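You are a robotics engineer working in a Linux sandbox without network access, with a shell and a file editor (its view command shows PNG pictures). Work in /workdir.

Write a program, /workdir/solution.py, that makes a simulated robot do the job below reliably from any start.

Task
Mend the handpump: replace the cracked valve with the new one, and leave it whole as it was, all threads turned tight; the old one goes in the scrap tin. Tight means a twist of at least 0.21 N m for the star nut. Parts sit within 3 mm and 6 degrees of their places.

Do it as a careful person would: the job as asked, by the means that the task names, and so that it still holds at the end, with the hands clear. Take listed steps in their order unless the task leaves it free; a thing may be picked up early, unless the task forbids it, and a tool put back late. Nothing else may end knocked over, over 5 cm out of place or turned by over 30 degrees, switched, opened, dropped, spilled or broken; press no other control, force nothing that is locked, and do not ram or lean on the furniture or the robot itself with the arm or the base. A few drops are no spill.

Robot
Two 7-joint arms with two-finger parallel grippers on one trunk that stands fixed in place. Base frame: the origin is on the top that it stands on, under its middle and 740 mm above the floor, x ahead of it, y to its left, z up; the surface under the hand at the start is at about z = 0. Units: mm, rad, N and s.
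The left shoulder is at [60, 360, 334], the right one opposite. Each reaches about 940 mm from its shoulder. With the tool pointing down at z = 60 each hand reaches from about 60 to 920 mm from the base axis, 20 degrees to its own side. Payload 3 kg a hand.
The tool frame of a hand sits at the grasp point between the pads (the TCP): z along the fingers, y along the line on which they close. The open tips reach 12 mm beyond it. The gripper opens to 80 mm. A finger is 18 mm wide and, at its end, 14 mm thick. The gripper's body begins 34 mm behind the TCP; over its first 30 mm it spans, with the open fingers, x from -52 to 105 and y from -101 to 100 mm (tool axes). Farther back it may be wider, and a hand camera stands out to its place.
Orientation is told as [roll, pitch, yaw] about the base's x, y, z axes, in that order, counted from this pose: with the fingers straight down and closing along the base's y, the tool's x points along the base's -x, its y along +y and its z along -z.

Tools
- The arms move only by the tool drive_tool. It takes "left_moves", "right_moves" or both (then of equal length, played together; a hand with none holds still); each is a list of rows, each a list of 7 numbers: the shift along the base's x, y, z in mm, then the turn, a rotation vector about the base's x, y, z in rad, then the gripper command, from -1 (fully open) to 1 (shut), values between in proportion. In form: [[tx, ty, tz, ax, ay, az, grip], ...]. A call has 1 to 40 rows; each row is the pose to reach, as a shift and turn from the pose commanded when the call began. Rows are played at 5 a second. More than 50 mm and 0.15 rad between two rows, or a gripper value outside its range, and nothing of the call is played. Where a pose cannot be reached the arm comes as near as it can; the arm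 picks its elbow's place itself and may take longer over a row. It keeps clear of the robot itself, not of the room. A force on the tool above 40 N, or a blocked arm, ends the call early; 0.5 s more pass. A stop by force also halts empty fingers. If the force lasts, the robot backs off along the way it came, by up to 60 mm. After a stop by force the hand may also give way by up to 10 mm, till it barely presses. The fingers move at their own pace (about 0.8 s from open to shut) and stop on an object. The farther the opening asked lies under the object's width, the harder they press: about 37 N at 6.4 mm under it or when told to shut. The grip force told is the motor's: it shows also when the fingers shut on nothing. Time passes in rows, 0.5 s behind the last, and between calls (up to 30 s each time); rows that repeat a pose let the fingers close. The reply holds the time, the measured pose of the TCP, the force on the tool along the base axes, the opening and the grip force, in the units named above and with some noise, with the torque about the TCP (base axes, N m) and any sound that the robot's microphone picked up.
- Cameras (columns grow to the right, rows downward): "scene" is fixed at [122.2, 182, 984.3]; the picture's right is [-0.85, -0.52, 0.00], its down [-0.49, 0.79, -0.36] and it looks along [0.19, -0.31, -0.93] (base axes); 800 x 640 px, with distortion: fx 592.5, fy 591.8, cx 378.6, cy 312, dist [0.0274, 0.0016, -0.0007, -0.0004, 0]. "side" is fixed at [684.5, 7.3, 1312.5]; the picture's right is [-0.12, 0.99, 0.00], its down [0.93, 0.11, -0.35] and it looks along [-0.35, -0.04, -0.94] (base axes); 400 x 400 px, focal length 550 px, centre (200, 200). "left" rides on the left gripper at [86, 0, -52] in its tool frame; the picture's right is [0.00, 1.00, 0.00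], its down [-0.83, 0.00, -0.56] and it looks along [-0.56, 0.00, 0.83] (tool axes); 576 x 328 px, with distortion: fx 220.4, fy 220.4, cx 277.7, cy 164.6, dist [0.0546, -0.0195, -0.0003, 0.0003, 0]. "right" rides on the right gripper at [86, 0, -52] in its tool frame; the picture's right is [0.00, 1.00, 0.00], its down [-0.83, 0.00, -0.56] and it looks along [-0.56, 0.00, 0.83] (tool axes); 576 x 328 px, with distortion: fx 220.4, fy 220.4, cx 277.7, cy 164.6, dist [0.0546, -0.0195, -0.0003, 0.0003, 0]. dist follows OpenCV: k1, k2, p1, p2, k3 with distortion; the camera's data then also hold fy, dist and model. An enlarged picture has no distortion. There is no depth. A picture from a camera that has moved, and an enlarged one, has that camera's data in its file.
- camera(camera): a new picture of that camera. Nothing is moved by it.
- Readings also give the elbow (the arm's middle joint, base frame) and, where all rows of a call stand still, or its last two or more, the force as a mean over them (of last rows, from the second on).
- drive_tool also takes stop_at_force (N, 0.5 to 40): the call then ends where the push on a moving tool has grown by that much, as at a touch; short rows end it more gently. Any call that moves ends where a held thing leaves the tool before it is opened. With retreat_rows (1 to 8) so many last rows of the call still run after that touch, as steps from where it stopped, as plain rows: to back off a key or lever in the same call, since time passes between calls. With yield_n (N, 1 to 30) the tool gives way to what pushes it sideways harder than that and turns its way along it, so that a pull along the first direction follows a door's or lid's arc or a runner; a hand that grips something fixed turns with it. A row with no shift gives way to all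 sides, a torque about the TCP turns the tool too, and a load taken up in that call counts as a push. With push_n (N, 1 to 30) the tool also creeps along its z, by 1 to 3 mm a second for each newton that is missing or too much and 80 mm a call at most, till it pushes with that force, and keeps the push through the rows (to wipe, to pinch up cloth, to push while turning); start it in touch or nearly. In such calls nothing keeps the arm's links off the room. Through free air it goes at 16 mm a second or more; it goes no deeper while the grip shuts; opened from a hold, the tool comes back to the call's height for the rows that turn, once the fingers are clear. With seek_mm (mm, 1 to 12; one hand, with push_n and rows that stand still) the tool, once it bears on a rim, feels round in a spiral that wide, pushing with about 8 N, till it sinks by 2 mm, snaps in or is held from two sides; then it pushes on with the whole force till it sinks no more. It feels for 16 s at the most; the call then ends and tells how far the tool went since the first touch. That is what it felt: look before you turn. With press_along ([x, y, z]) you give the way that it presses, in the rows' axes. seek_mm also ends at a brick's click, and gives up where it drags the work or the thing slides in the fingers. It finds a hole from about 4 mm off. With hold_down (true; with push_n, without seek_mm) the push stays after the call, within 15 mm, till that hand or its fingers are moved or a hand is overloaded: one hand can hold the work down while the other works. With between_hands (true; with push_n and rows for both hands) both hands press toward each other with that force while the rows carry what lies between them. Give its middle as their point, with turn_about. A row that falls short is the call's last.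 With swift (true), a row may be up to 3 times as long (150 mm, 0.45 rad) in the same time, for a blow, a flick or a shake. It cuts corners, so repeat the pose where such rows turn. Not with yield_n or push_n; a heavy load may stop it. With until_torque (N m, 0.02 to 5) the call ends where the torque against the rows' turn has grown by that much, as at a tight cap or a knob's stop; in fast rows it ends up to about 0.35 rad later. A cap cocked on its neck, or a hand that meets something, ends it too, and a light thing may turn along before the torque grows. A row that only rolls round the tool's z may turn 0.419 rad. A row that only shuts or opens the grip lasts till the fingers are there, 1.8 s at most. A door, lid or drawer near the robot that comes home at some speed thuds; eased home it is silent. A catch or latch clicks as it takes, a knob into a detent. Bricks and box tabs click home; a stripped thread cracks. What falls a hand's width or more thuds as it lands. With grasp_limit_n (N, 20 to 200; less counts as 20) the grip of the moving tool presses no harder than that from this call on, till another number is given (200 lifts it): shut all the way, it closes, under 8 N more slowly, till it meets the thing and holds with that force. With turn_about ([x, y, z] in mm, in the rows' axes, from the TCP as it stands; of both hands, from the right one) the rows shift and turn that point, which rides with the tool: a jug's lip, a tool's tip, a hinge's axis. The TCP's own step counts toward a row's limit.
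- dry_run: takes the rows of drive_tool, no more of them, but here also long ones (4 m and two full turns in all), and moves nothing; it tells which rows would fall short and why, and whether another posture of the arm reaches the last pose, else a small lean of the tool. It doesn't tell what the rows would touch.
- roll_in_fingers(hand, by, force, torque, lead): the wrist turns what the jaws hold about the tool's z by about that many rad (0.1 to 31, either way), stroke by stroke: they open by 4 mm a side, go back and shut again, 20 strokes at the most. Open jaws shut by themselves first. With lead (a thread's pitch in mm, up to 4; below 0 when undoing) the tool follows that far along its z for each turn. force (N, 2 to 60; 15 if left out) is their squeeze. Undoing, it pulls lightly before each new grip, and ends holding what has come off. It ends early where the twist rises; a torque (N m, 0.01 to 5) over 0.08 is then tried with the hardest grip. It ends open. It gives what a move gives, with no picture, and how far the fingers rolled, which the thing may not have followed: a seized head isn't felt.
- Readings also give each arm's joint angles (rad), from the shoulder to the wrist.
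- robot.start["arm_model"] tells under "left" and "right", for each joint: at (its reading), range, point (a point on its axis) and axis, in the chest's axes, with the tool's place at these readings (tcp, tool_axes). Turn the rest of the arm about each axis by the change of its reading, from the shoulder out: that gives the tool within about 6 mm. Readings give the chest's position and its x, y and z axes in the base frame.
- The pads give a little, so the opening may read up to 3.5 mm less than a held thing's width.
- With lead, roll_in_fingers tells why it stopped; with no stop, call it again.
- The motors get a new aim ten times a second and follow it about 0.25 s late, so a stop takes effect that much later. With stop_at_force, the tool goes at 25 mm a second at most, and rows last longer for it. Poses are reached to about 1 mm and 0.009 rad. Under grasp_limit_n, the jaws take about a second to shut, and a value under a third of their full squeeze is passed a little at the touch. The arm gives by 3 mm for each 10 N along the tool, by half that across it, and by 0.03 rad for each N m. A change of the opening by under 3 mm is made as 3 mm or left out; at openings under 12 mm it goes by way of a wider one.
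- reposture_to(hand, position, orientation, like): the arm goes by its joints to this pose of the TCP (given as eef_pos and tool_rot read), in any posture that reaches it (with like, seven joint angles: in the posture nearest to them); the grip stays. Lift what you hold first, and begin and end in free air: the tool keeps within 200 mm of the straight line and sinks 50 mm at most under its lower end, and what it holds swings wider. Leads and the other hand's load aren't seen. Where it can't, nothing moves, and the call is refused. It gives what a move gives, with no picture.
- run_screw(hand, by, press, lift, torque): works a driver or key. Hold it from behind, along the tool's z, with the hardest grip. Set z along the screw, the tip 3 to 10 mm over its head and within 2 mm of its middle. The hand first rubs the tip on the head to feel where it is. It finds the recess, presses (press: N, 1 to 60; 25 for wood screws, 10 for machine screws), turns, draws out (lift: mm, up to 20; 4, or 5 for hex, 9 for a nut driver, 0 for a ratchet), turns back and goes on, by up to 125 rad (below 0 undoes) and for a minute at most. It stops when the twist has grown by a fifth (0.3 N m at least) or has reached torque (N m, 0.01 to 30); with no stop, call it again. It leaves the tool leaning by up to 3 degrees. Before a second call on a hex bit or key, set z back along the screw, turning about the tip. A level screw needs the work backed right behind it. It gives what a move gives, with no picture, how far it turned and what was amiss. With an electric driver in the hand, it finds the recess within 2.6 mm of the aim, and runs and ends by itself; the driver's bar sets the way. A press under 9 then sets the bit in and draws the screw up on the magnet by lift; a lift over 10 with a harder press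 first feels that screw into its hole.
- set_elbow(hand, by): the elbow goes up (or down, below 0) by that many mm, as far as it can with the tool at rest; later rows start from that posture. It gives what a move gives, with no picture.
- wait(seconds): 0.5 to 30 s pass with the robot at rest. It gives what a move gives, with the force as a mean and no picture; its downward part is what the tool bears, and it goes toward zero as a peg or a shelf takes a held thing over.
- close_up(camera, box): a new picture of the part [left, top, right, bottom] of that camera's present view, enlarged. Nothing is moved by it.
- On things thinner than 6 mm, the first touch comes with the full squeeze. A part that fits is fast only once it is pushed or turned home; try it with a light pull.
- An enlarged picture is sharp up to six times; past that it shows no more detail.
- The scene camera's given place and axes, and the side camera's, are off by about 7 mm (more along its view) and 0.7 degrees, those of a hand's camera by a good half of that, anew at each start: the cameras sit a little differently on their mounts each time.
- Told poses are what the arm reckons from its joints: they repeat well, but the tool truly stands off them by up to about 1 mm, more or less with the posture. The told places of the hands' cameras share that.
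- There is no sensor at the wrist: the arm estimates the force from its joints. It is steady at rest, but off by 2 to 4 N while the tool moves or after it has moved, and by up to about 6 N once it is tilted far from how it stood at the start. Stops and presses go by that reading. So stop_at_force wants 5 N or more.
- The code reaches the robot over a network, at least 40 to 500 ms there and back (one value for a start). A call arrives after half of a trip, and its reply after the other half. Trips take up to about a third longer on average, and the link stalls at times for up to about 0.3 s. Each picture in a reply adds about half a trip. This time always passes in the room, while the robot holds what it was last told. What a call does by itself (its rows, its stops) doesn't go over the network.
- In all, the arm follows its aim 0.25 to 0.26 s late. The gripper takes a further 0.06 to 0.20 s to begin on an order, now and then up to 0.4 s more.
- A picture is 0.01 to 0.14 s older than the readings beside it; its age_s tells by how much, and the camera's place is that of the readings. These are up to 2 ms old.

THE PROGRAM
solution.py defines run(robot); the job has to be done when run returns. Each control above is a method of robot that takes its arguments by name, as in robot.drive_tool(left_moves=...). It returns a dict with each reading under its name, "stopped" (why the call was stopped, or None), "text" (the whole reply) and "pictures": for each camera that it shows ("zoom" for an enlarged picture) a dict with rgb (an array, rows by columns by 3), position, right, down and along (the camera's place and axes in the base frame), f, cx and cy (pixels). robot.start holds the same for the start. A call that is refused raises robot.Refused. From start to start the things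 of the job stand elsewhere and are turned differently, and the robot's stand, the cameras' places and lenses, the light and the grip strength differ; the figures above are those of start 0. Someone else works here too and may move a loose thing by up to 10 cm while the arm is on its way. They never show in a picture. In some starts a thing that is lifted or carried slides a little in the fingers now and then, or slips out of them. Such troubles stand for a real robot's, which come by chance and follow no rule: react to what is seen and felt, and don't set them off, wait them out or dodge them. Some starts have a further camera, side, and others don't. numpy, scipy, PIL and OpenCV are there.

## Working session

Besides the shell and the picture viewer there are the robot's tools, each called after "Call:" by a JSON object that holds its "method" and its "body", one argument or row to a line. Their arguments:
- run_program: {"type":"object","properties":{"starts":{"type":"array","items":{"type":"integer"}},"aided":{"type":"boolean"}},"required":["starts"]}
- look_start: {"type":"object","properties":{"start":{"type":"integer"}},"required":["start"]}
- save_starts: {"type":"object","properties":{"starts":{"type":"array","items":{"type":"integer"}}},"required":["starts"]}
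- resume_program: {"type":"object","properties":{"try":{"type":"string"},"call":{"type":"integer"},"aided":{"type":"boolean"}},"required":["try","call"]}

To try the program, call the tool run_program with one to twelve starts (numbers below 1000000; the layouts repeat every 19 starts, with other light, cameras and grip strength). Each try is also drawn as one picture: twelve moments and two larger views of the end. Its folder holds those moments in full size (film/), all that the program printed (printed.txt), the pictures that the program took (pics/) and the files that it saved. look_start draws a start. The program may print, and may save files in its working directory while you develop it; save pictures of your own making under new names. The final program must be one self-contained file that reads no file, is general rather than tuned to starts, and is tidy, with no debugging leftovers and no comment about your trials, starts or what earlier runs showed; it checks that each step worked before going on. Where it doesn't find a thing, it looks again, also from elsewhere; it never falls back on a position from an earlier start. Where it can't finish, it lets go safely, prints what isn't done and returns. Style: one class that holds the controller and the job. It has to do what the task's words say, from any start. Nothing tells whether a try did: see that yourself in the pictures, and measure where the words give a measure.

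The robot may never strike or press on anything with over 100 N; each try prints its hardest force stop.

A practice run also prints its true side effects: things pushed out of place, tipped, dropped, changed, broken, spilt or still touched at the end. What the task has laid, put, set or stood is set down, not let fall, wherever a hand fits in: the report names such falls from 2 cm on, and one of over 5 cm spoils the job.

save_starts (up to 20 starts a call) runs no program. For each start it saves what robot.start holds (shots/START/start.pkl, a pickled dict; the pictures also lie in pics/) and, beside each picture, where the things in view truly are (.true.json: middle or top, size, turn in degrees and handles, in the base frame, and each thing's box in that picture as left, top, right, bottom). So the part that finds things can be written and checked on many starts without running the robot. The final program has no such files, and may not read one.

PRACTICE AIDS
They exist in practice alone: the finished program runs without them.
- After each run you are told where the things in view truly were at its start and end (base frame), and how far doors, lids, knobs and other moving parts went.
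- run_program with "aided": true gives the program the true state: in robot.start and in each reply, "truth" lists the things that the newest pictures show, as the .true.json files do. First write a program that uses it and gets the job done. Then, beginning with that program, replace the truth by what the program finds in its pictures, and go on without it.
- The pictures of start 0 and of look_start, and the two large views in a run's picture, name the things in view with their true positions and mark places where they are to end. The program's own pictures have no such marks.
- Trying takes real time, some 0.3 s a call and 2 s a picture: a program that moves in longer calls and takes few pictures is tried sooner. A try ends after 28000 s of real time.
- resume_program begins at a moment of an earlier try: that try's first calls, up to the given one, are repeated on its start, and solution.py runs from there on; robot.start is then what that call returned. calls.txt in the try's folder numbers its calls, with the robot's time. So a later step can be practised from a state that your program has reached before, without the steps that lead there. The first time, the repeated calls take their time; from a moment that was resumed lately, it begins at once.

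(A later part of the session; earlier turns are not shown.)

```bash
cd /workdir; sed -n 420,820p dev/core.py
```

```text
            for colour in [piece["colour"]] if 0 < piece["colour"] < BORE else range(GREEN, BORE):
                evidence[colour][mask] = np.minimum(evidence[colour][mask], 0.15)
    if model is LOOKS["leaflet"]:
        evidence[GREY] = np.maximum(evidence[GREY], evidence[GREEN])
    return dict(small, evidence=evidence, area=(extent / shrink) ** 2)


def overlap(model, at, view):
    """The evidence inside a shape's outline less that just outside it; and how far that inside agrees (-1 to 1)."""
    pieces = [(put(at, piece["points"]), piece["colour"]) for piece in model["solids"] if piece["colour"]]
    pieces.sort(key=lambda p: -np.sum((p[0].mean(0) - view["eye"][:3, 3]) ** 2))
    pixels = [project(view, points) for points, _ in pieces]
    size, every = view["evidence"].shape[:0:-1], np.vstack(pixels)
    low, high = np.clip(every.min(0) - 5, 0, size).astype(int), np.clip(every.max(0) + 7, 0, size).astype(int)
    if (high <= low).any():
        return 0.0, 0.0
    label = np.zeros((high - low)[::-1], np.uint8)
    for outline, (_, colour) in zip(pixels, pieces):
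        fill(label, outline - low, colour)
    window = view["evidence"][:, low[1]:high[1], low[0]:high[0]]
    inside = np.take_along_axis(window, label[None], 0)
    border = (cv2.dilate(label, np.ones((11, 11))) > 0) & (cv2.dilate(label, np.ones((5, 5))) == 0)
    total = float(inside.sum() - 2 * (window[model["solids"][0]["colour"]][border] - 0.15).clip(0).sum())
    return total, total / (np.abs(inside).sum() + 10)


def peaks(model, views, height, count):
    """The places at that height where the views agree best on the shape's colours."""
    grid = np.mgrid[-40:660:5, -560:561:5, height:height + 1].reshape(3, 140, -1).transpose(1, 2, 0)
    colours = list({piece["colour"] for piece in model["solids"]} - {BORE})
    heat = sum(sample(view["evidence"][colours].max(0), project(view, grid)) for view in views)
    blur = model["size"] / 10
    heat = cv2.GaussianBlur(heat, (0, 0), blur) - cv2.GaussianBlur(heat, (0, 0), 2 * blur)
    top = (heat == cv2.dilate(heat, np.ones((9, 9)))) & (heat > 0.02)
    return list(grid[top][np.argsort(-heat[top])[:count]])


def attitudes(model, point, loose):
    """Frames of a shape with its middle at the point, in all the ways that it may stand, lean or lie."""
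    headings = np.arange(18) * np.pi / 9
    if not loose:
        rots = [turn(yaw) for yaw in headings]
    elif model is BARREL:
        rots = [turn(yaw, rad(tilt)) @ turn(rad(spin))
                for yaw in headings for tilt, spins in BARREL_RESTS.items() for spin in spins]
    else:
        rots = [turn(0), turn(0, np.pi)] + [turn(yaw, rad(tilt)) for yaw in headings for tilt in (25, 58, 90, 140)]
    return [frame(point - rot @ model["middle"], rot) for rot in rots]


def grounded(model, at, moves):
    """The frame raised out of the table; or set on it, if the moves keep its height."""
    height = lowest(model, at)
    return frame(at[:3, 3] - [0, 0, min(height, 0) if moves[:, 2].any() else height], at[:3, :3])


def climb(score, at, moves, pivot, tries, rng):
    """A random search with shrinking steps for the frame with the best score."""
    best, at = score(at)
    for size in np.geomspace(1, 0.06, tries):
        step = size * (rng.normal(size=len(moves)) * (rng.random(len(moves)) < 0.55)) @ moves
        value, trial = score(nudge(at, step, put(at, pivot)))
        if value > best:
            best, at = value, trial
    return best, at


def hidden(points, eye, things):
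    """Which of the points lie behind one of the (shape, frame) pairs."""
    covered = np.zeros(len(points), bool)
    for model, at in things:
        local, source = put(np.linalg.inv(at), points), put(np.linalg.inv(at), eye)
        for piece in model["solids"]:
            normals, offsets = piece["planes"][:, :3], piece["planes"][:, 3] + 0.25
            a, b = local @ normals.T + offsets, normals @ source + offsets
            share = a / np.where(a == b, 1e-9, a - b)
            covered |= np.where(a > b, share, 0).max(1).clip(0) < np.where(a <= b, share, 1).min(1).clip(max=1)
    return covered


def edge_points(model, at, view, blockers):
    """Points (in the shape's frame) on its visible outlines and marks, and the normals in the picture."""
    curves = [piece["points"][cv2.convexHull(project(view, put(at, piece["points"])).astype(np.float32),
                                             returnPoints=False).ravel()] for piece in model["solids"]] + model["marks"]
    a, b = np.vstack(curves), np.vstack([np.roll(curve, -1, 0) for curve in curves])
    along = project(view, put(at, b)) - project(view, put(at, a))
    length = np.linalg.norm(along, axis=1).clip(1e-6, 1500)
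    ends = np.cumsum(length)
    spots = np.arange(1, ends[-1], np.clip(ends[-1] / 300, 2, 8))
    k = np.searchsorted(ends, spots)
    points = b[k] + (a[k] - b[k]) * ((ends[k] - spots) / length[k])[:, None]
    normals = along[k, ::-1] * [-1, 1] / np.linalg.norm(along[k], axis=1, keepdims=True).clip(1e-6)
    pixels = project(view, put(at, points))
    keep = ((pixels > 12) & (pixels < np.array(view["lab"].shape[1::-1]) - 12)).all(1)
    keep[keep] = ~hidden(put(at, points[keep]), view["eye"][:3, 3], [(model, at)] + blockers)
    return points[keep], normals[keep]


def nearest_edges(view, pixels, normals, reach):
    """How far along each normal the likeliest edge lies, and how clear it is (0 to 1)."""
    steps = np.arange(-int(reach) - 3, int(reach) + 4.0)
    lines = pixels[:, None] + steps[:, None] * normals[:, None]
    profile = sum(sample(view["lab"], lines + side * normals[:, None, ::-1] * [-1, 1]) for side in (-2, 0, 2)) / 3
    slope = np.linalg.norm((profile[:, 2:] - profile[:, :-2]) * [0.6, 1, 1], axis=2)
    before, here, after, steps = slope[:, :-2], slope[:, 1:-1], slope[:, 2:], steps[2:-2]
    strength = here * (here >= before) * (here >= after)
    best = np.arange(len(pixels)), (np.sqrt(strength) * np.exp(-0.5 * (steps / reach) ** 2)).argmax(1)
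    bend = np.minimum(before[best] - 2 * here[best] + after[best], -1e-6)
    fraction = np.clip(0.5 * (before[best] - after[best]) / bend, -0.5, 0.5)
    return steps[best[1]] + fraction, np.clip(strength[best] / 6, 0, 1)


def fit_edges(place, count, reaches):
    """Fits unknowns of unit spread to edges. place(x) lists (shape, frame, view, blockers).

    Returns the unknowns and the share of the outlines that lies on edges in the pictures.
    """
    x, share = np.zeros(count), 0.0
    for reach in reaches:
        found, limits, weights, hits = {}, [], [], []
        for k, (model, at, view, blockers) in enumerate(place(x)):
            points, normals = edge_points(model, at, view, blockers)
            if len(points) >= 8:
                pixels, scale = project(view, put(at, points)), scale_at(view, put(at, points).mean(0))
                error = 0.5 + 0.25 * scale
                shift, clear = nearest_edges(view, pixels, normals, max(2, reach * scale))
                found[k] = points, normals / error, pixels + normals * shift[:, None]
                weights.append(clear * min(1, 40 / len(points)))
                limits.append(np.full(len(points), max(1, 0.3 * reach * scale / error)))
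                hits.append((np.abs(shift) < 1.6 * error) * np.minimum(1, 1.6 * clear))
        if not found:
            return x, 0.0
        weights, limits, share = np.concatenate(weights), np.concatenate(limits), np.concatenate(hits).mean()

        def misses(unknowns):
            return np.concatenate([((project(view, put(at, found[k][0])) - found[k][2]) * found[k][1]).sum(1)
                                   for k, (_, at, view, _) in enumerate(place(unknowns)) if k in found])
        miss, step = misses(x), np.zeros(count)
        slope = np.stack([(misses(x + 0.01 * unit) - miss) / 0.01 for unit in np.eye(count)], 1)
        for k in range(6):
            weight = weights / (1 + ((miss + slope @ step) / (limits * max(1, 3 - k))) ** 2)
            step = -np.linalg.solve(slope.T @ (slope * weight[:, None]) + np.eye(count), slope.T @ (weight * miss) + x)
        x = x + step
    return x, share


def standing(shift, spin=0.0):
    """Moves of a thing that keeps its height and stays upright."""
    return np.diag([shift, shift, 0, 0, 0, spin])[[0, 1, 5]]


def tumbling(shift, spin):
    """Moves of a thing that may shift and turn every way."""
    return np.diag([shift] * 3 + [spin] * 3)


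# ---------------------------------------------------------------- the controller and the job

class Mender:
    """Drives the robot through the repair, and keeps track of where each thing stands or is held."""

    def __init__(self, robot):
        self.robot, self.now = robot, robot.start
        self.rng = np.random.default_rng(0)
        self.where = {"robot": np.eye(4)}                   # the frames of the things that stand
        self.load = {}                                      # hand: (name, frame in the tool, width)
        self.mount = {hand: CAMERA for hand in SIDE}        # how each camera truly sits in its tool
        self.shift = {hand: np.zeros(3) for hand in SIDE}   # makes both arms agree on the pump's place
        self.bias = {hand: np.zeros(3) for hand in SIDE}    # makes a tool's readings agree with its camera's
        self.table_tone, self.overview = {}, []             # the table's colour in each camera, and the first views
        self.usual = {}                                     # each arm's posture at its first lookout
        self.threaded = {hand + " nut" for hand in SIDE}
        self.regrip = False                                 # whether the load has to be set down and taken anew
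        self.mishaps = []                                   # (hand, pose) where something went wrong with this part
        self.pose = {hand: np.zeros(6) for hand in SIDE}
        self.aim, self.opening = {}, {hand: self.gap(hand) for hand in SIDE}
        for hand in SIDE:
            self.take_reading(hand)

    # ------------------------------------------------------------ moving

    def gap(self, hand):
        return self.now[hand + "_finger_gap"]

    def tool(self, hand):
        """The tool's measured frame."""
        return frame(self.now[hand + "_eef_pos"] + self.bias[hand] + self.shift[hand],
                     Rotation.from_euler("xyz", self.now[hand + "_tool_rot"]).as_matrix() @ DOWN)

    def take_reading(self, hand, at=None):
        """Counts further moves from the measured pose."""
        at, yaw = self.tool(hand) if at is None else at, self.pose[hand][3]
        yaw += wrap(np.arctan2(-at[0, 1], at[1, 1]) - yaw)
        tilt, roll = np.arctan2(-at[2, 0], -at[2, 2]), np.arcsin(at[2, 1])
        self.aim[hand], self.pose[hand] = at, np.array([*at[:3, 3], yaw, tilt, roll])

    def rows(self, hand, steps):
        """The rows of drive_tool for (pose, opening) steps."""
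        aim = self.aim[hand]
        return [[*map(float, pose[:3] - aim[:3, 3]),
                 *map(float, Rotation.from_matrix(tool_frame(pose)[:3, :3] @ aim[:3, :3].T).as_rotvec()),
                 float(np.clip(1 - gap / 40, -1, 1))] for pose, gap in steps]

    def play(self, hand, steps, **options):
        """Plays (pose, opening) steps; False if they were stopped. Raises if the load is lost."""
        while steps:
            count = 1
            while count < min(40, len(steps)) and abs(steps[count][0][3] - self.pose[hand][3]) < 2.6:
                count += 1
            self.now = self.robot.drive_tool(**{hand + "_moves": self.rows(hand, steps[:count])}, **options)
            (pose, self.opening[hand]), steps = steps[count - 1], steps[count:]
            self.aim[hand], self.pose[hand] = tool_frame(pose), pose.copy()
            stopped = self.now["stopped"]
            if stopped or "out of reach" in self.now["text"]:
                self.take_reading(hand)
            if hand in self.load and (self.gap(hand) < self.load[hand][2] - 8 or "left the tool" in (stopped or "")):
                raise RuntimeError("the %s has left the fingers" % self.load.pop(hand)[0])
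            if stopped:
                return False
        return True

    def move(self, hand, *poses, gap=None, step=40.0, rest=0, **options):
        """Moves in straight legs through the poses and rests for so many rows; False if it was stopped."""
        path = trace([self.pose[hand], *poses], step, 0.135) + [poses[-1]] * rest
        return self.play(hand, [(pose, self.opening[hand] if gap is None else gap) for pose in path], **options)

    def grip(self, hand, gap):
        """Asks for an opening and returns the one reached."""
        self.play(hand, [(self.pose[hand], gap)] * 2)
        return self.gap(hand)

    def arrive(self, hand, *poses, gap=None, gently=False):
        """Moves through the poses, gently where room is scarce. Backs up and raises unless it gets to the last one."""
        path = trace([self.pose[hand], *poses], 25 if hand in self.load else 40, 0.135)
        points, passed = np.vstack([PALM, finger_points(self.gap(hand))]), [self.pose[hand]]
        legs = [(gently or self.room(np.linspace(start, end, 3)[1:], points) < 12, end)
                for start, end in zip([self.pose[hand], *path], path)]
        for scarce, part in itertools.groupby(legs, lambda leg: leg[0]):
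            part = [end for _, end in part]
            passed += part
            done = self.move(hand, *part, gap=gap, rest=1, **(GENTLY if scarce else {"step": 41}))
            if done and np.linalg.norm(self.tool(hand)[:3, 3] - part[-1][:3]) > 1.5:
                self.take_reading(hand)
                done = self.move(hand, part[-1], **GENTLY)
            if not done or np.linalg.norm(self.tool(hand)[:3, 3] - part[-1][:3]) > 5:
                self.take_reading(hand)
                self.mishaps.append((hand, poses[-1]))
                trail = trace(passed, 5, 0.05)
                here = np.linalg.norm((trail - self.pose[hand]) * [1, 1, 1, 100, 100, 100], axis=1).argmin()
                self.move(hand, *trail[here::-1][:10], **GENTLY)
                raise RuntimeError("the %s hand was stopped on its way" % hand)

    def unwind(self, hand):
        """Gives a free arm its usual posture again once its wrist has flipped or a joint is near its end."""
        joints = np.array(self.now[hand + "_joint angles"])
        if self.usual and (joints[5] < 0.15 or np.abs(joints[[0, 2, 4]]).max() > 2.5):
            self.move(hand, self.pose[hand] + UP * max(0, HIGH - self.pose[hand][2]), **GENTLY)
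            self.take_reading(hand)
            with contextlib.suppress(self.robot.Refused):
                self.now = self.robot.reposture_to(hand=hand, **self.usual[hand])
                self.pose[hand] = high_pose(hand, *LOOKOUTS[0])
                self.take_reading(hand)

    def touch_down(self, hand, pose):
        """Lowers the load until it bears; returns how far above the pose that is."""
        if self.move(hand, pose + 5 * UP, step=4, stop_at_force=12):
            self.move(hand, pose - 12 * UP, step=1.3, stop_at_force=8)
        self.take_reading(hand)
        return self.pose[hand][2] - pose[2]

    # ------------------------------------------------------------ planning

    def things(self, *skip):
        """The (shape, frame) pairs of all that stands, without the named ones."""
        return [(SHAPES[name], at) for name, at in self.where.items() if name not in skip]

    def room(self, poses, points, things=None):
        """The least distance of points that ride with the tool from the things and the table."""
        points = np.vstack([put(tool_frame(pose), points) for pose in poses])
        return min(points[:, 2].min(), distance(points, self.things() if things is None else things))

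    def wrist_room(self, hand, poses):
        return distance(np.vstack([wrist_points(hand, pose) for pose in poses]), self.things("robot"))

    def strain(self, hand, pose):
        """How awkward a pose is for the arm; infinite where it is out of the question."""
        wrist = backed(pose, HAND)[:3]
        reach = wrist - [60, 360 * SIDE[hand], 334]
        span = np.linalg.norm(reach)
        twist = abs(pose[3] - np.arctan2(reach[1], reach[0]) + SIDE[hand] * np.pi / 4)
        if not 225 < span < 800 or twist > 2.5:
            return np.inf
        outward = (pose[:2] - wrist[:2]) @ reach[:2] / np.linalg.norm(reach[:2]) / HAND
        from_other_arm = np.hypot(wrist[0] - 60, wrist[1] + 360 * SIDE[hand])
        cramped = max(0, 410 - span, 280 - from_other_arm, 190 - np.hypot(*wrist[:2]))
        mishaps = sum(np.linalg.norm((pose - bad) / [60, 60, 250, 1, 0.3, 0.3]) < 1
                      for which, bad in self.mishaps if which == hand)
        return (cramped / 30 + max(0, span - 600) / 100 + 2 * max(0, twist - 1.3) + 0.2 * twist + 5 * mishaps
                + 2 * abs(pose[4]) + 3 * abs(pose[5]) + 8 * max(0, outward - 0.15))

    def crowding(self, hand, pose, gap, things):
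        """How tightly the hand sits among things at a pose, behind it and above it; infinite if it touches."""
        poses = [pose + height * UP for height in (0, 24, 60)] + [backed(pose, length) for length in (20, 45, 70, 95)]
        if self.room(poses, finger_points(gap), things) < 1.5 or things and self.wrist_room(hand, [pose]) < WRIST:
            return np.inf
        room = self.room(poses, PALM, things)
        return max(0, 25 - room) / 5 if room > 4 else np.inf

    def dry_run(self, hand, poses):
        """What the robot says of a way through the poses."""
        steps = [(pose, self.opening[hand]) for pose in trace([self.pose[hand], *poses], 400, 1.5)]
        return self.robot.dry_run(**{hand + "_moves": self.rows(hand, steps)})["text"]

    def route(self, hand, goal, then=()):
        """Corners of a clear way to the goal, from where the arm can go on to the further poses."""
        points = np.vstack([PALM, finger_points(self.gap(hand))])
        if hand in self.load:
            points = np.vstack([points, put(self.load[hand][1], SKINS[self.load[hand][0]])])
        least = min(4, self.room([self.pose[hand]], points)) - 1.5
        raised = self.pose[hand] + np.outer(range(0, 70, 8), UP)
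        starts = itertools.takewhile(lambda pose: self.room([pose], points) > least, raised)
        start = max(starts, key=lambda pose: min(12, self.room([pose], points)))
        ends = max(1, min(self.room([start], points), self.room([goal], points)) - 1.5)
        wrist = min(WRIST, self.wrist_room(hand, [start, goal]) - 1.5)
        ways, refusals = [[start, *way] for way in detours(start, goal)], 0
        for need in sorted({min(ends, 20), min(ends, 6)}, reverse=True):
            for way in list(ways):
                path = trace(way, 20, 0.15)
                if (self.wrist_room(hand, path) >= wrist
                        and all(self.room(path[k:k + 3], points) >= need for k in range(0, len(path), 3))):
                    verdict = self.dry_run(hand, way + list(then))
                    if IN_REACH in verdict:
                        return way
                    ways, refusals = [other for other in ways if other is not way], refusals + 1
                    if refusals >= 10 or "no clear posture" in verdict:
                        return None
        return None

    def travel(self, hand, goal, way=None):
        way = way or self.route(hand, goal)
        if way is None:
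            raise RuntimeError("the %s hand has no clear way" % hand)
        self.arrive(hand, *way)

    def go(self, hand, goal):
        """Travels to the goal if there is a way to it."""
        if np.abs((self.pose[hand] - goal) * [1, 1, 1, 100, 100, 100]).max() < 3:
            return True
        way = self.route(hand, goal)
        if way:
            self.travel(hand, goal, way)
        return bool(way)

    def stand_by(self, hand):
        return any(self.go(hand, high_pose(hand, *post)) for post in STANDBYS)

    def make_way_for(self, hand):
        self.stand_by("left" if hand == "right" else "right")

    # ------------------------------------------------------------ seeing

    def view(self, hand, point=None, radius=0.0):
        """A picture of a hand's camera: whole, or enlarged about a point (None if that is out of view)."""
        if point is None:
            view = read_picture(self.robot.camera(camera=hand)["pictures"][hand])
        else:
            first = next(view for view in self.overview if view["hand"] == hand)
            whole = dict(first, eye=self.tool(hand) @ self.mount[hand])
            pixel, size = project(whole, point), np.array(whole["lab"].shape[1::-1])
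            if (pixel < 0).any() or (pixel > size).any():
                return None
            half = np.clip(radius * scale_at(whole, point), 28, size[1] / 2 - 4) * size / size[1]
            pixel = np.clip(pixel, half, size - half)
            part = [int(k) for k in (*(pixel - half), *(pixel + half))]
            view = read_picture(self.robot.close_up(camera=hand, box=part)["pictures"]["zoom"])
        tool = frame(self.shift[hand]) @ view["told"] @ np.linalg.inv(CAMERA)
        self.bias[hand] += tool[:3, 3] - self.tool(hand)[:3, 3]
        self.take_reading(hand, tool)
        table = self.table_tone.setdefault(hand, np.median(view["tone"][15:150, 200:380].reshape(-1, 3), axis=0))
        return dict(view, hand=hand, tool=tool, eye=tool @ self.mount[hand], tone=view["tone"] - table,
                    fingers=fingers(self.gap(hand)), load=self.load.get(hand))

    def blockers(self, name, view):
        """The (shape, frame) pairs that may hide a thing in a view; the fingers come last."""
        load = [(SHAPES[load[0]], view["tool"] @ load[1]) for load in [view["load"]] if load and load[0] != name]
        return self.things(name) + load + [(view["fingers"], view["tool"])]

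    def close_views(self, hand, name, at):
        """An enlarged view of a thing, in a list that is empty if the hand's camera does not face it."""
        view = self.view(hand, middle(SHAPES[name], at), SHAPES[name]["size"] * 1.15 + 14)
        return [view] if view else []

    def calibrate(self, hand, views, pump=None):
        """Finds how a camera sits on its hand, from the pads and from the pump; returns the pump's frame."""
        spread, moves = np.array([3, 3, 7, 0.005, 0.005, 0.005]), np.diag([4, 4, 1, 0, 0, 0.03])[[0, 1, 2, 5]]

        def unpack(x, error):
            at = None if pump is None else nudge(pump, x[6:] @ moves, pump[:3, 3])
            return CAMERA @ nudge(error, x[:6] * spread, np.zeros(3)), at

        def place(x, error):
```

```bash
cd /workdir; sed -n 820,1220p dev/core.py
```

```text
        def place(x, error):
            mount, at = unpack(x, error)
            items = []
            for view in views:
                view, grip = dict(view, eye=view["tool"] @ mount), view["fingers"]
                items.append((dict(grip, solids=grip["solids"][:2]), view["tool"], view, []))
                if pump is not None:
                    blockers = [(grip, view["tool"])] + self.things("base", "robot", *LOOSE)
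                    items.append((SHAPES["pump"], at, view, blockers))
            return items
        starts, reaches = [np.linalg.inv(CAMERA) @ self.mount[hand]], (5, 4, 3, 2, 1.5, 1, 1)
        if pump is None:
            guesses = itertools.product(range(-6, 7, 2), range(-6, 7, 3), range(-10, 11, 5))
            starts, reaches = [frame(guess) for guess in guesses], (2, 2, 1.5, 1, 1)
        fits = [(fit_edges(lambda x: place(x, error), 10, reaches), error) for error in starts]
        (x, share), error = max(fits, key=lambda fit: fit[0][1])
        if share < 0.35:
            raise RuntimeError("the %s camera's pictures do not fit the pads and the pump" % hand)
        self.mount[hand], at = unpack(x, error)
        for view in views:
            view["eye"] = view["tool"] @ self.mount[hand]
        return at

    def weighed(self, name, views, near):
        """The views with their evidence for a thing that is near that frame."""
        return [weigh(view, LOOKS[name], self.blockers(name, view), middle(LOOKS[name], near)) for view in views]

    def match(self, name, views, seeds, moves, keep=1, tries=120, pivot=None, settle=False):
        """The best few frames of a thing in weighed views: (evidence, share of the outline that agrees, frame)."""
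        model = LOOKS[name]

        def score(at):
            at = grounded(model, at, moves) if settle else at
            value = sum(overlap(model, at, view)[0] / view["area"] for view in views)
            return value - (self.misfit(name, at) / 15 if settle and name in LOOSE else 0), at
        pivot = model["middle"] if pivot is None else pivot
        found = [climb(score, at, moves, pivot, tries // 3, self.rng) for _, at in ranked(map(score, seeds))[:4 * keep]]
        found = [climb(score, at, moves / 2, pivot, tries, self.rng) for _, at in ranked(found)[:keep]]
        return ranked((value, max(overlap(model, at, view)[1] for view in views), at) for value, at in found)

    def misfit(self, name, at):
        """How far a part that stood so would float in the air or lie within other things."""
        apart = distance(put(at, SKINS[name][::2]), self.things(name))
        return max(0, -apart - 2, min(apart - 3, lowest(SHAPES[name], at) - 1))

    def refine(self, name, views, at, moves, pivot=None):
        """The frame of a thing by its edges, and the share of them that the pictures bear out."""
        model = LOOKS[name]
        pivot = put(at, model["middle"] if pivot is None else pivot)
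        views = [(view, self.blockers(name, view)) for view in views]
        x, share = fit_edges(lambda x: [(model, nudge(at, x @ moves, pivot), *view) for view in views],
                             len(moves), (3, 2, 1.5, 1, 1))
        return nudge(at, x @ moves, pivot), share

    def levelled(self, name, at):
        """The frame stood upright, and on the table or the valve's seat, where it is so within the pictures' error."""
        model = SHAPES[name]
        seated = (name.endswith("valve") and slant(at) < 0.15
                  and np.linalg.norm((at - self.home(name))[:3, 3] / [4, 4, 8]) < 1)
        if seated or slant(at) * model["size"] < 2.5:
            at = frame(middle(model, at) - turn(heading(at)) @ model["middle"], turn(heading(at)))
            at[2, 3] = SEAT_Z if seated else at[2, 3] * (at[2, 3] > 2.5)
        return at

    def hinged(self, name, views, at):
        """The new valve's frame, spun so that its x axis points to the hinge of its flap, as far as the views tell."""
        if name != "new valve":
            return at
        rings = np.array([put(at, ring(FLAP + off, 3.3, n=360)) for off in np.linspace(-2, 2, 17)])
        cut, spins = np.zeros(360), np.arange(-180, 180)
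        for view in views:
            light = sample(view["tone"], project(view, rings), np.nan)[..., 2]
            darker = np.minimum(light[:3].max(0), light[-3:].max(0)) - light[3:-3].min(0)
            blockers = [(SHAPES[name], at)] + self.blockers(name, view)
            covered = hidden(np.vstack(rings[::8]), view["eye"][:3, 3], blockers).reshape(3, -1).any(0)
            evidence = np.nan_to_num(np.clip(darker / 0.15 - 1, -1, 1)) * ~covered
            cut += evidence * (evidence.sum() > 0)
        misfit = [cut[spin + np.arange(-HINGE, HINGE + 1)].sum() + 0.1 * min(abs(spin), 40) for spin in spins]
        return spun(at, rad(spins[np.argmin(misfit)]))

    def confirm(self, name, views):
        """Looks for a thing close to its known place and notes where it is; False if it is not there."""
        at, size = self.where[name], SHAPES[name]["size"]
        if not views:
            return False
        on_table, on_seat = (slant(at) < 1e-3 and abs(at[2, 3] - height) < 1e-3 for height in (0, SEAT_Z))
        spin, weighed, fits = 2 / size * (name in ("barrel", "tin")), self.weighed(name, views, at), []
        if on_table or on_seat:
            coarse, fine = standing(4, spin), standing(3, spin)
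        else:
            coarse, fine = tumbling(1.5, 1 / size), tumbling(2, 1.5 / size)
        for doubt, seed in ((0, at), (0.12, spun(at, np.pi)))[:1 + (name == "barrel")]:
            value, agree, matched = self.match(name, weighed, [seed], coarse)[0]
            merit = np.log(max(value, 0.01)) - doubt
            fits += [(*self.refine(name, views, start, fine), agree, merit) for start in (seed, matched)]
        at, share, agree, _ = max(fits, key=lambda fit: fit[1] + fit[3])
        if name in LOOSE and not on_seat and share < (0.55 if name == "barrel" else 0.8) and agree > 0:
            other, better = self.exact_place(name, views, at)
            if better > max(0.68, share + 0.1):
                at, share, agree = other, better, 1
        in_view = self.shows(views[-1], name, at)
        gone = in_view and self.refine(name, views[-1:], at, fine)[1] < 0.4
        if gone or share < (0.4 if agree > 0.2 or name == "tin" else 0.8):
            return False
        if name.endswith("nut") and in_view and len(views) > 1 and abs(at[2, 2]) > 0.98 and lowest(NUT, at) < 3.5:
            at = self.flat_nut(name, views, middle(NUT, at))
        self.where[name] = self.hinged(name, views, self.levelled(name, at))
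        return True

    def flat_nut(self, name, views, point):
        """The frame of a nut that lies flat on the table: upright, unless its collar shows on top."""
        seeds = [grounded(NUT, frame(point, turn(0, tilt)), standing(3)) for tilt in (0, np.pi)]
        (upright, plain), (inverted, collar) = (self.refine(name, views, seed, standing(3)) for seed in seeds)
        return inverted if collar > plain + 0.07 else upright

    def rough_places(self, name, views):
        """The frames in which whole pictures may show a thing, the likeliest first."""
        model, loose = LOOKS[name], name in LOOSE
        moves = tumbling(model["size"] / 5, 0.25) if loose else standing(model["size"] / 4, 0.2)
        if name == "leaflet":
            groups = [[frame([x, y, 0], turn(yaw)) for x in range(300, 650, 50) for y in range(-400, 401, 50)]
                      for yaw in (-0.5, 0, 0.5)]
        else:
            weighed = [weigh(view, model, self.blockers(name, view)) for view in views]
            groups = [attitudes(model, point, loose) for rise in (0, 50)[:1 + loose]
                      for point in peaks(model, weighed, int(model["middle"][2]) + rise, 4)]
        keep, places = 4 if name == "barrel" else 1, []
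        found = [self.match(name, self.weighed(name, views, seeds[0]), seeds, moves, keep, settle=True)[0]
                 for seeds in groups]
        for _, agree, at in ranked(found):
            point = middle(model, at)
            if (agree > 0.2 and (np.abs(point - WORKSPACE[0]) < WORKSPACE[1]).all()
                    and all(np.linalg.norm(point - middle(model, other)) > model["size"] for other in places)):
                places.append(at)
        return places

    def exact_place(self, name, views, rough):
        """The frame of a thing from enlarged pictures, and the share of its edges that they bear out."""
        model, size, loose = LOOKS[name], SHAPES[name]["size"], name in LOOSE
        moves = tumbling(size / 7, 0.2) if loose else standing(size / 7, 0.15)
        found, weighed = [(-np.inf, 0, rough)], self.weighed(name, views, rough)
        for _ in range(2):
            best = ranked(found)[0][2]
            seeds = attitudes(model, middle(model, best), loose)
            found += self.match(name, weighed, [best] + seeds, moves, keep=3, tries=40 * len(moves), settle=True)
        best = ranked(found)[0][2]
        if loose:
            for side in (1, -1):
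                flat = [at for at in seeds if side * at[2, 2] > 0.99]
                found += self.match(name, weighed, flat, moves[[0, 1, 2, 5]], settle=True)
        if name == "barrel":
            for spin in range(45, 360, 45):
                found += self.match(name, weighed, [spun(best, rad(spin))], moves / 2, settle=True)
        top = max(value for value, *_ in found)
        moves = tumbling(3, 2 / size) if loose else standing(4, 0.05)
        fits = [(*self.refine(name, views, at, moves), value / max(top, 0.01)) for value, _, at in found[1:]]
        at, share, _ = max(fits, key=lambda fit: fit[1] + fit[2] + 0.04 * (slant(fit[0]) < 0.1))
        share = max(share, np.mean([self.refine(name, [view], at, standing(3))[1] for view in views]))
        return self.hinged(name, views, self.levelled(name, at)), share

    def lookouts(self):
        """Gives the hands' pictures from where they are, then moves the free ones from one high pose to the next."""
        yield [self.view(hand) for hand in SIDE]
        for post in LOOKOUTS:
            goals = {hand: high_pose(hand, *post) for hand in SIDE if hand not in self.load}
            hands = [hand for hand, goal in goals.items()
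                     if np.abs(self.pose[hand] - goal).max() > 3 and self.go(hand, goal)]
            if hands:
                yield [self.view(hand) for hand in hands]

    def find(self, *names):
        """Looks for things all over the table, from further places till each is well seen."""
        whole, close, doubtful = [], {name: [] for name in names}, {}
        for views in self.lookouts():
            whole = whole[-2:] + views
            for name in (name for name in names if name not in self.where):
                fits = []
                for rough in self.rough_places(name, whole)[:3]:
                    at, share = self.inspect(name, rough, [view["hand"] for view in views], close[name])
                    if share > (0.68 if name in LOOSE else 0.3):
                        self.where[name] = at
                        break
                    if share > 0.45:
                        fits.append((share, at))
                if fits:
                    doubtful[name] = ranked(fits)[0][1]
            if all(name in self.where for name in names):
                return
        self.where = {**doubtful, **self.where}
        for name in names:
            if name not in self.where and name != "leaflet":
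                raise RuntimeError("the %s cannot be found" % name)

    def inspect(self, name, rough, hands, close):
        """Adds enlarged pictures of a rough place to the close ones; returns the frame in them and its share."""
        if name == "leaflet":
            return rough, 1.0
        close += [view for hand in hands for view in self.close_views(hand, name, rough)]
        clear = {tuple(view["told"][:3, 3].round(-1)): view for view in close if self.shows(view, name, rough)}
        if not clear:
            return rough, 0.0
        at, share = self.exact_place(name, list(clear.values())[-4:], rough)
        return at, share if len(clear) > 1 or slant(at) == at[2, 3] == 0 else min(share, 0.5)

    def shows(self, view, name, at):
        """Whether a good part of a thing is within the view and not behind others."""
        points = put(at, SHAPES[name]["points"][::3])
        pixels = project(view, points)
        inside = ((pixels > 0) & (pixels < view["lab"].shape[1::-1])).all(1)
        return np.mean(inside & ~hidden(points, view["eye"][:3, 3], self.blockers(name, view))) > 0.4

    def survey(self):
        """Raises the hands, learns how their cameras sit, and finds the things of the job."""
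        for hand in SIDE:
            self.move(hand, self.pose[hand] + UP * max(0, HIGH - self.pose[hand][2]), gap=80)
            self.travel(hand, high_pose(hand, *LOOKOUTS[0]))
        self.usual = {hand: {key: list(self.now[hand + reading]) for key, reading in (
            ("position", "_eef_pos"), ("orientation", "_tool_rot"), ("like", "_joint angles"))} for hand in SIDE}
        self.overview = [self.view(hand) for hand in SIDE]
        for view in self.overview:
            self.calibrate(view["hand"], [view])
        self.find("pump", "leaflet")
        self.note_pump(self.where.pop("pump"))
        self.find("tin", "new valve")

    def note_pump(self, at):
        """Notes the pump's frame, and with it those of the parts that are on it."""
        self.where["base"] = self.where["bench"] = at
        for name in ("barrel", *self.threaded):
            self.where[name] = self.home(name)

    def home(self, name):
        """A part's place in the whole pump."""
        if name.endswith("nut"):
            side = SIDE[name.split()[0]] * np.sign(self.where["base"][1, 1])
            return self.where["base"] @ frame([0, STUD_Y * side, NUT_Z])
        return self.where["base"] @ frame([0, 0, BARREL_Z if name == "barrel" else SEAT_Z])

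    def check_load(self, hand, swung=0.0):
        """Measures how the held part sits in the fingers, where it may have slid or swung."""
        name, held, width = self.load[hand]
        views = self.close_views(hand, name, tool_frame(self.pose[hand]) @ held) or [self.view(hand)]
        axes = turn(self.pose[hand][3], 0, self.pose[hand][5])
        self.load[hand] = name, self.fit_load(name, held, views, axes, swung), width

    def fit_load(self, name, held, views, axes, swung):
        """A held part's frame in the tool. A slide is likelier than a swing, and that than any other change."""
        tool, (ahead, across, up), size = views[0]["tool"], axes.T, SHAPES[name]["size"]
        at, pivot, fits = tool @ held, put(np.linalg.inv(held), PAD), []
        slides = np.pad([3 * up, size / 100 * ahead, 0.4 * across], ((0, 0), (0, 3)))
        swings = np.pad([0.06 * across, 0.04 * at[:3, 2] * (name == "barrel"), 0.01 * ahead], ((0, 0), (3, 0)))
        angles, weighed = np.linspace(0, swung, 1 + int(abs(swung) / 0.15)), self.weighed(name, views, at)
        for doubt, moves, angles in ((0, slides, [0]), (0.05, np.vstack([slides, swings]), angles),
                                     (0.1, tumbling(size / 12, 0.15), [*angles, -0.4, 0.4])):
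            if doubt < 0.1 or max(fit[0] for fit in fits) < 0.6:
                seeds = [nudge(at, np.array([*-slide * size * up, *angle * across]), put(tool, PAD))
                         for slide in (0, 0.1, 0.2, 0.35) for angle in angles]
                for start in (at, self.match(name, weighed, seeds, moves, tries=40 * len(moves), pivot=pivot)[0][2]):
                    found, share = self.refine(name, views, start, moves, pivot)
                    fits.append((share - doubt, found))
        share, at = ranked(fits)[0]
        return np.linalg.inv(tool) @ at if share > 0.3 else held

    # ------------------------------------------------------------ picking and placing

    def is_bare(self, points):
        """Whether the first pictures show nothing but table at the points."""
        tones = [sample(view["tone"], project(view, points[None]), 9)[0] for view in self.overview]
        return np.any([(np.abs(tone) < [0.1, 0.12, 0.9]).all(1) for tone in tones], axis=0).mean() > 0.95

    def elbow_room(self, name, at):
        """How far a part that stands there is from the other things, less what it needs."""
        points = put(at, SKINS[name][::3])
        least = distance(points, self.things(name)) - 40
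        need = 185 if name == "barrel" else 115
        for other in ("base", "tin", "new valve", "old valve", "barrel"):
            if other != name and other in self.where:
                apart = np.linalg.norm(at[:2, 3] - self.where[other][:2, 3])
                least = min(least, apart - max(need, 150 * (other == "barrel")))
        return least

    def spots(self, name, start):
        """Free places on the table for a part, the best first: near, in the open, and with nothing on the way."""
        found, model, base = [], SHAPES[name], self.where["base"]
        low = self.things(name, "base", "barrel", "robot")
        foot = model["solids"][0]["points"][::4] * [1, 1, 0] @ base[:3, :3].T
        for x, y in itertools.product(range(150, 511, 20), range(-440, 441, 20)):
            at = frame([x, y, 0], base[:3, :3])
            if self.elbow_room(name, at) > 0 and self.is_bare(np.vstack([
                    ring(share * (model["size"] + 25), 0, x, y, 12) for share in (0.3, 0.65, 1)])):
                line = np.linspace([*start[:2], 12], [x, y, 12], 10)
                apart = np.linalg.norm(line[:, :2] - base[:2, 3], axis=1)
                over_things = distance((line[2:, None] + foot).reshape(-1, 3), low) < 12
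                over_pump = apart.min() < min(apart[0] - 8, 130)
                astray = max(0, 300 - x) / 60 + max(0, -y * SIDE.get(name.split()[0], 0) - 100) / 20
                length = np.hypot(x - start[0], y - start[1]) / 100
                found.append((length + astray + 2.5 * over_things + 6 * over_pump, at))
        spots = []
        for cost, at in sorted(found, key=lambda item: item[0]):
            if all(np.linalg.norm(at[:2, 3] - other[:2, 3]) > 50 for _, other in spots):
                spots.append((cost, at))
        return spots

    def target(self, name, goal):
        """The frame in which a part is set down in the tin or on the pump."""
        if goal == "tin":
            return self.where["tin"] @ frame([0, 0, TIN_FLOOR])
        return self.home(name) @ frame([0, 0, THREAD * name.endswith("nut")])

    def has_arrived(self, name, goal):
        """Whether a part was last seen to stand as it should at the goal."""
        at = self.where[name]
        if goal == "aside":
            return slant(at) < 0.05 and at[2, 3] < 3 and self.elbow_room(name, at) > -20
        off = np.linalg.inv(self.where["tin"] if goal == "tin" else self.home(name)) @ at
        if goal == "tin":
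            return (np.abs(middle(SHAPES[name], off)) < [40, 25, 24]).all()
        return np.linalg.norm(off[:3, 3]) < 2.6 and max(slant(off), abs(heading(off)) * (name in KEYED)) < 0.07

    def swing(self, hand):
        """The yaws between which a hand turns its nut, clockwise end first."""
        inner = wrap(2 * heading(self.where["base"])) / 2 - SIDE[hand] * rad(91)
        return sorted([inner, inner - SIDE[hand] * STROKE])

    def leanings(self, name, held, start, goal):
        """(cost, tilt, roll) to put down a held part: upright, so that it falls upright, or lying as it was taken."""
        upright, barrel = upright_tilt(held), name == "barrel"
        if goal == "tin":
            options = [(0, upright, 0), (0, wrap(upright + np.pi), 0)]
        elif goal == "pump":
            options = [(0, upright, 0)] if abs(upright) < (0.3 if barrel else 0.65) else []
        else:
            shorts = (0, 0.12, 0.24) if barrel else np.arange(0, 3, 0.12)
            tips = SHAPES[name]["tips"]
            options = [(8 * short + 12 * np.searchsorted(tips, short), upright - np.sign(upright) * short, 0)
                       for short in shorts if short == 0 or abs(upright) - short > 0.55]
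            if slant(tool_frame(start) @ held) > 0.6:
                options.append((15 if barrel else 50, *start[4:]))
        return [option for option in options if abs(option[1]) < 1.4]

    def placing_yaws(self, hand, name, goal, at, stood, tilt):
        """The yaws at which a hand may set down a part that would stand so at a yaw of 0."""
        if name in KEYED and goal == "pump" or name == "barrel" and max(abs(tilt), slant(stood)) < 0.2:
            return heading(at) - heading(stood) + np.arange(-2, 3, 2 if goal == "pump" else 1) * np.pi
        if name.endswith("nut") and goal == "pump":
            return self.swing(hand)[1:] if name.startswith(hand) and abs(tilt - NUT_TILT) < 0.2 else []
        return -SIDE[hand] * rad(np.arange(-150, 256, 30 if goal == "aside" else 15))

    def end_grip(self, name, at):
        """(strain, hand, pose) of the easiest grip that takes a lying part from its top end."""
        point, tilt = (put(at, [0, 0, 120]), 0.7) if name == "barrel" else ([*at[:2, 3], 18], 0.55)
        poses = [pad_pose(point, np.arctan2(at[1, 2], at[0, 2]) + k * np.pi, tilt if k % 2 else -tilt)
                 for k in range(-2, 3) if k % 2 or at[2, 2] > -0.15 or name != "barrel"]
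        return min(((self.strain(hand, pose), hand, pose) for hand in SIDE for pose in poses), key=lambda grip: grip[0])

    def placings(self, hand, name, held, width, start, goal, spots):
        """Ways to put down a part that is held at the start pose: (cost, its frame, the hand's pose), best first."""
        model, things, options, gap = SHAPES[name], self.things(name), [], clear_gap(name, width)
        for extra, tilt, roll in self.leanings(name, held, start, goal):
            foot = self.target(name, goal)[:3, 3] if goal == "pump" else np.zeros(3)
            level, group = holding_pose(model, held, foot, 0, tilt, roll), []
            stood = tool_frame(level) @ held
            if self.crowding(hand, level, gap, []) == np.inf:
                continue
            for cost, at in spots if goal == "aside" else [(0, self.target(name, goal))]:
                for yaw in self.placing_yaws(hand, name, goal, at, stood, tilt):
                    pose = np.array([*at[:3, 3] + turn(yaw) @ (level[:3] - foot), yaw, tilt, roll])
                    effort = self.strain(hand, pose) + (1 if name == "barrel" else 0.4) * abs(yaw - start[3])
                    if goal == "aside" and slant(stood) > model["tips"][0] and effort < np.inf:
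                        effort += 2 * self.end_grip(name, tool_frame(pose) @ held)[0] + 2 * self.rng.random()
                    group.append((extra + cost + effort, at, pose))
            options += sorted(group, key=lambda option: option[0])[:60]

        def tightness(_, pose):
            laid = tool_frame(pose) @ held
            apart = distance(put(laid, SKINS[name]), things) if goal == "aside" else FAR
            if apart <= 15:
                return np.inf
            grips = [(hand, pose)]
            if goal == "aside" and slant(laid) > model["tips"][0]:
                grips.append(self.end_grip(name, laid)[1:])
            return sum(self.crowding(*grip, gap, things) for grip in grips) + (FAR - apart) / 20
        return cheapest(options, tightness)

    def grasps(self, name, goal):
        """Ways to take a part, best first: (cost, hand, pose, height, width, the best poses to put it at the goal)."""
        at, model, options, sequels = self.where[name], SHAPES[name], [], {}
        spots = self.spots(name, middle(model, at))[:16] if goal == "aside" else None
        tilts = [(0, tilt) for tilt in (np.arange(-60, 61, 7.5) if slant(at) > 0.1 else (0, 12.5, 25))]
        if slant(at) < 0.1 and name != "barrel":
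            tilts += [(2.5, tilt) for tilt in (36, 50, -25, -36, -50)]
        for rank, (height, width) in enumerate(model["grips"]):
            for (yaw, roll), (cost, tilt) in itertools.product(jaw_lines(at), tilts):
                pose = pad_pose(put(at, [0, 0, height]), yaw, rad(tilt), roll)
                cost += 1.5 * min(rank, 2) + 8 * abs(turn(yaw, 0, roll)[:, 1] @ at[:3, 0]) * (name == "barrel")
                options += [(cost + self.strain(hand, pose), hand, pose, height, width, []) for hand in SIDE]

        def further_cost(hand, pose, height, width, ends):
            held = np.linalg.inv(tool_frame(pose)) @ at
            if distance(jaw_sweep(width), [(model, held)]) < 2.5 or distance(PALM, [(model, held)]) < 6:
                return np.inf
```

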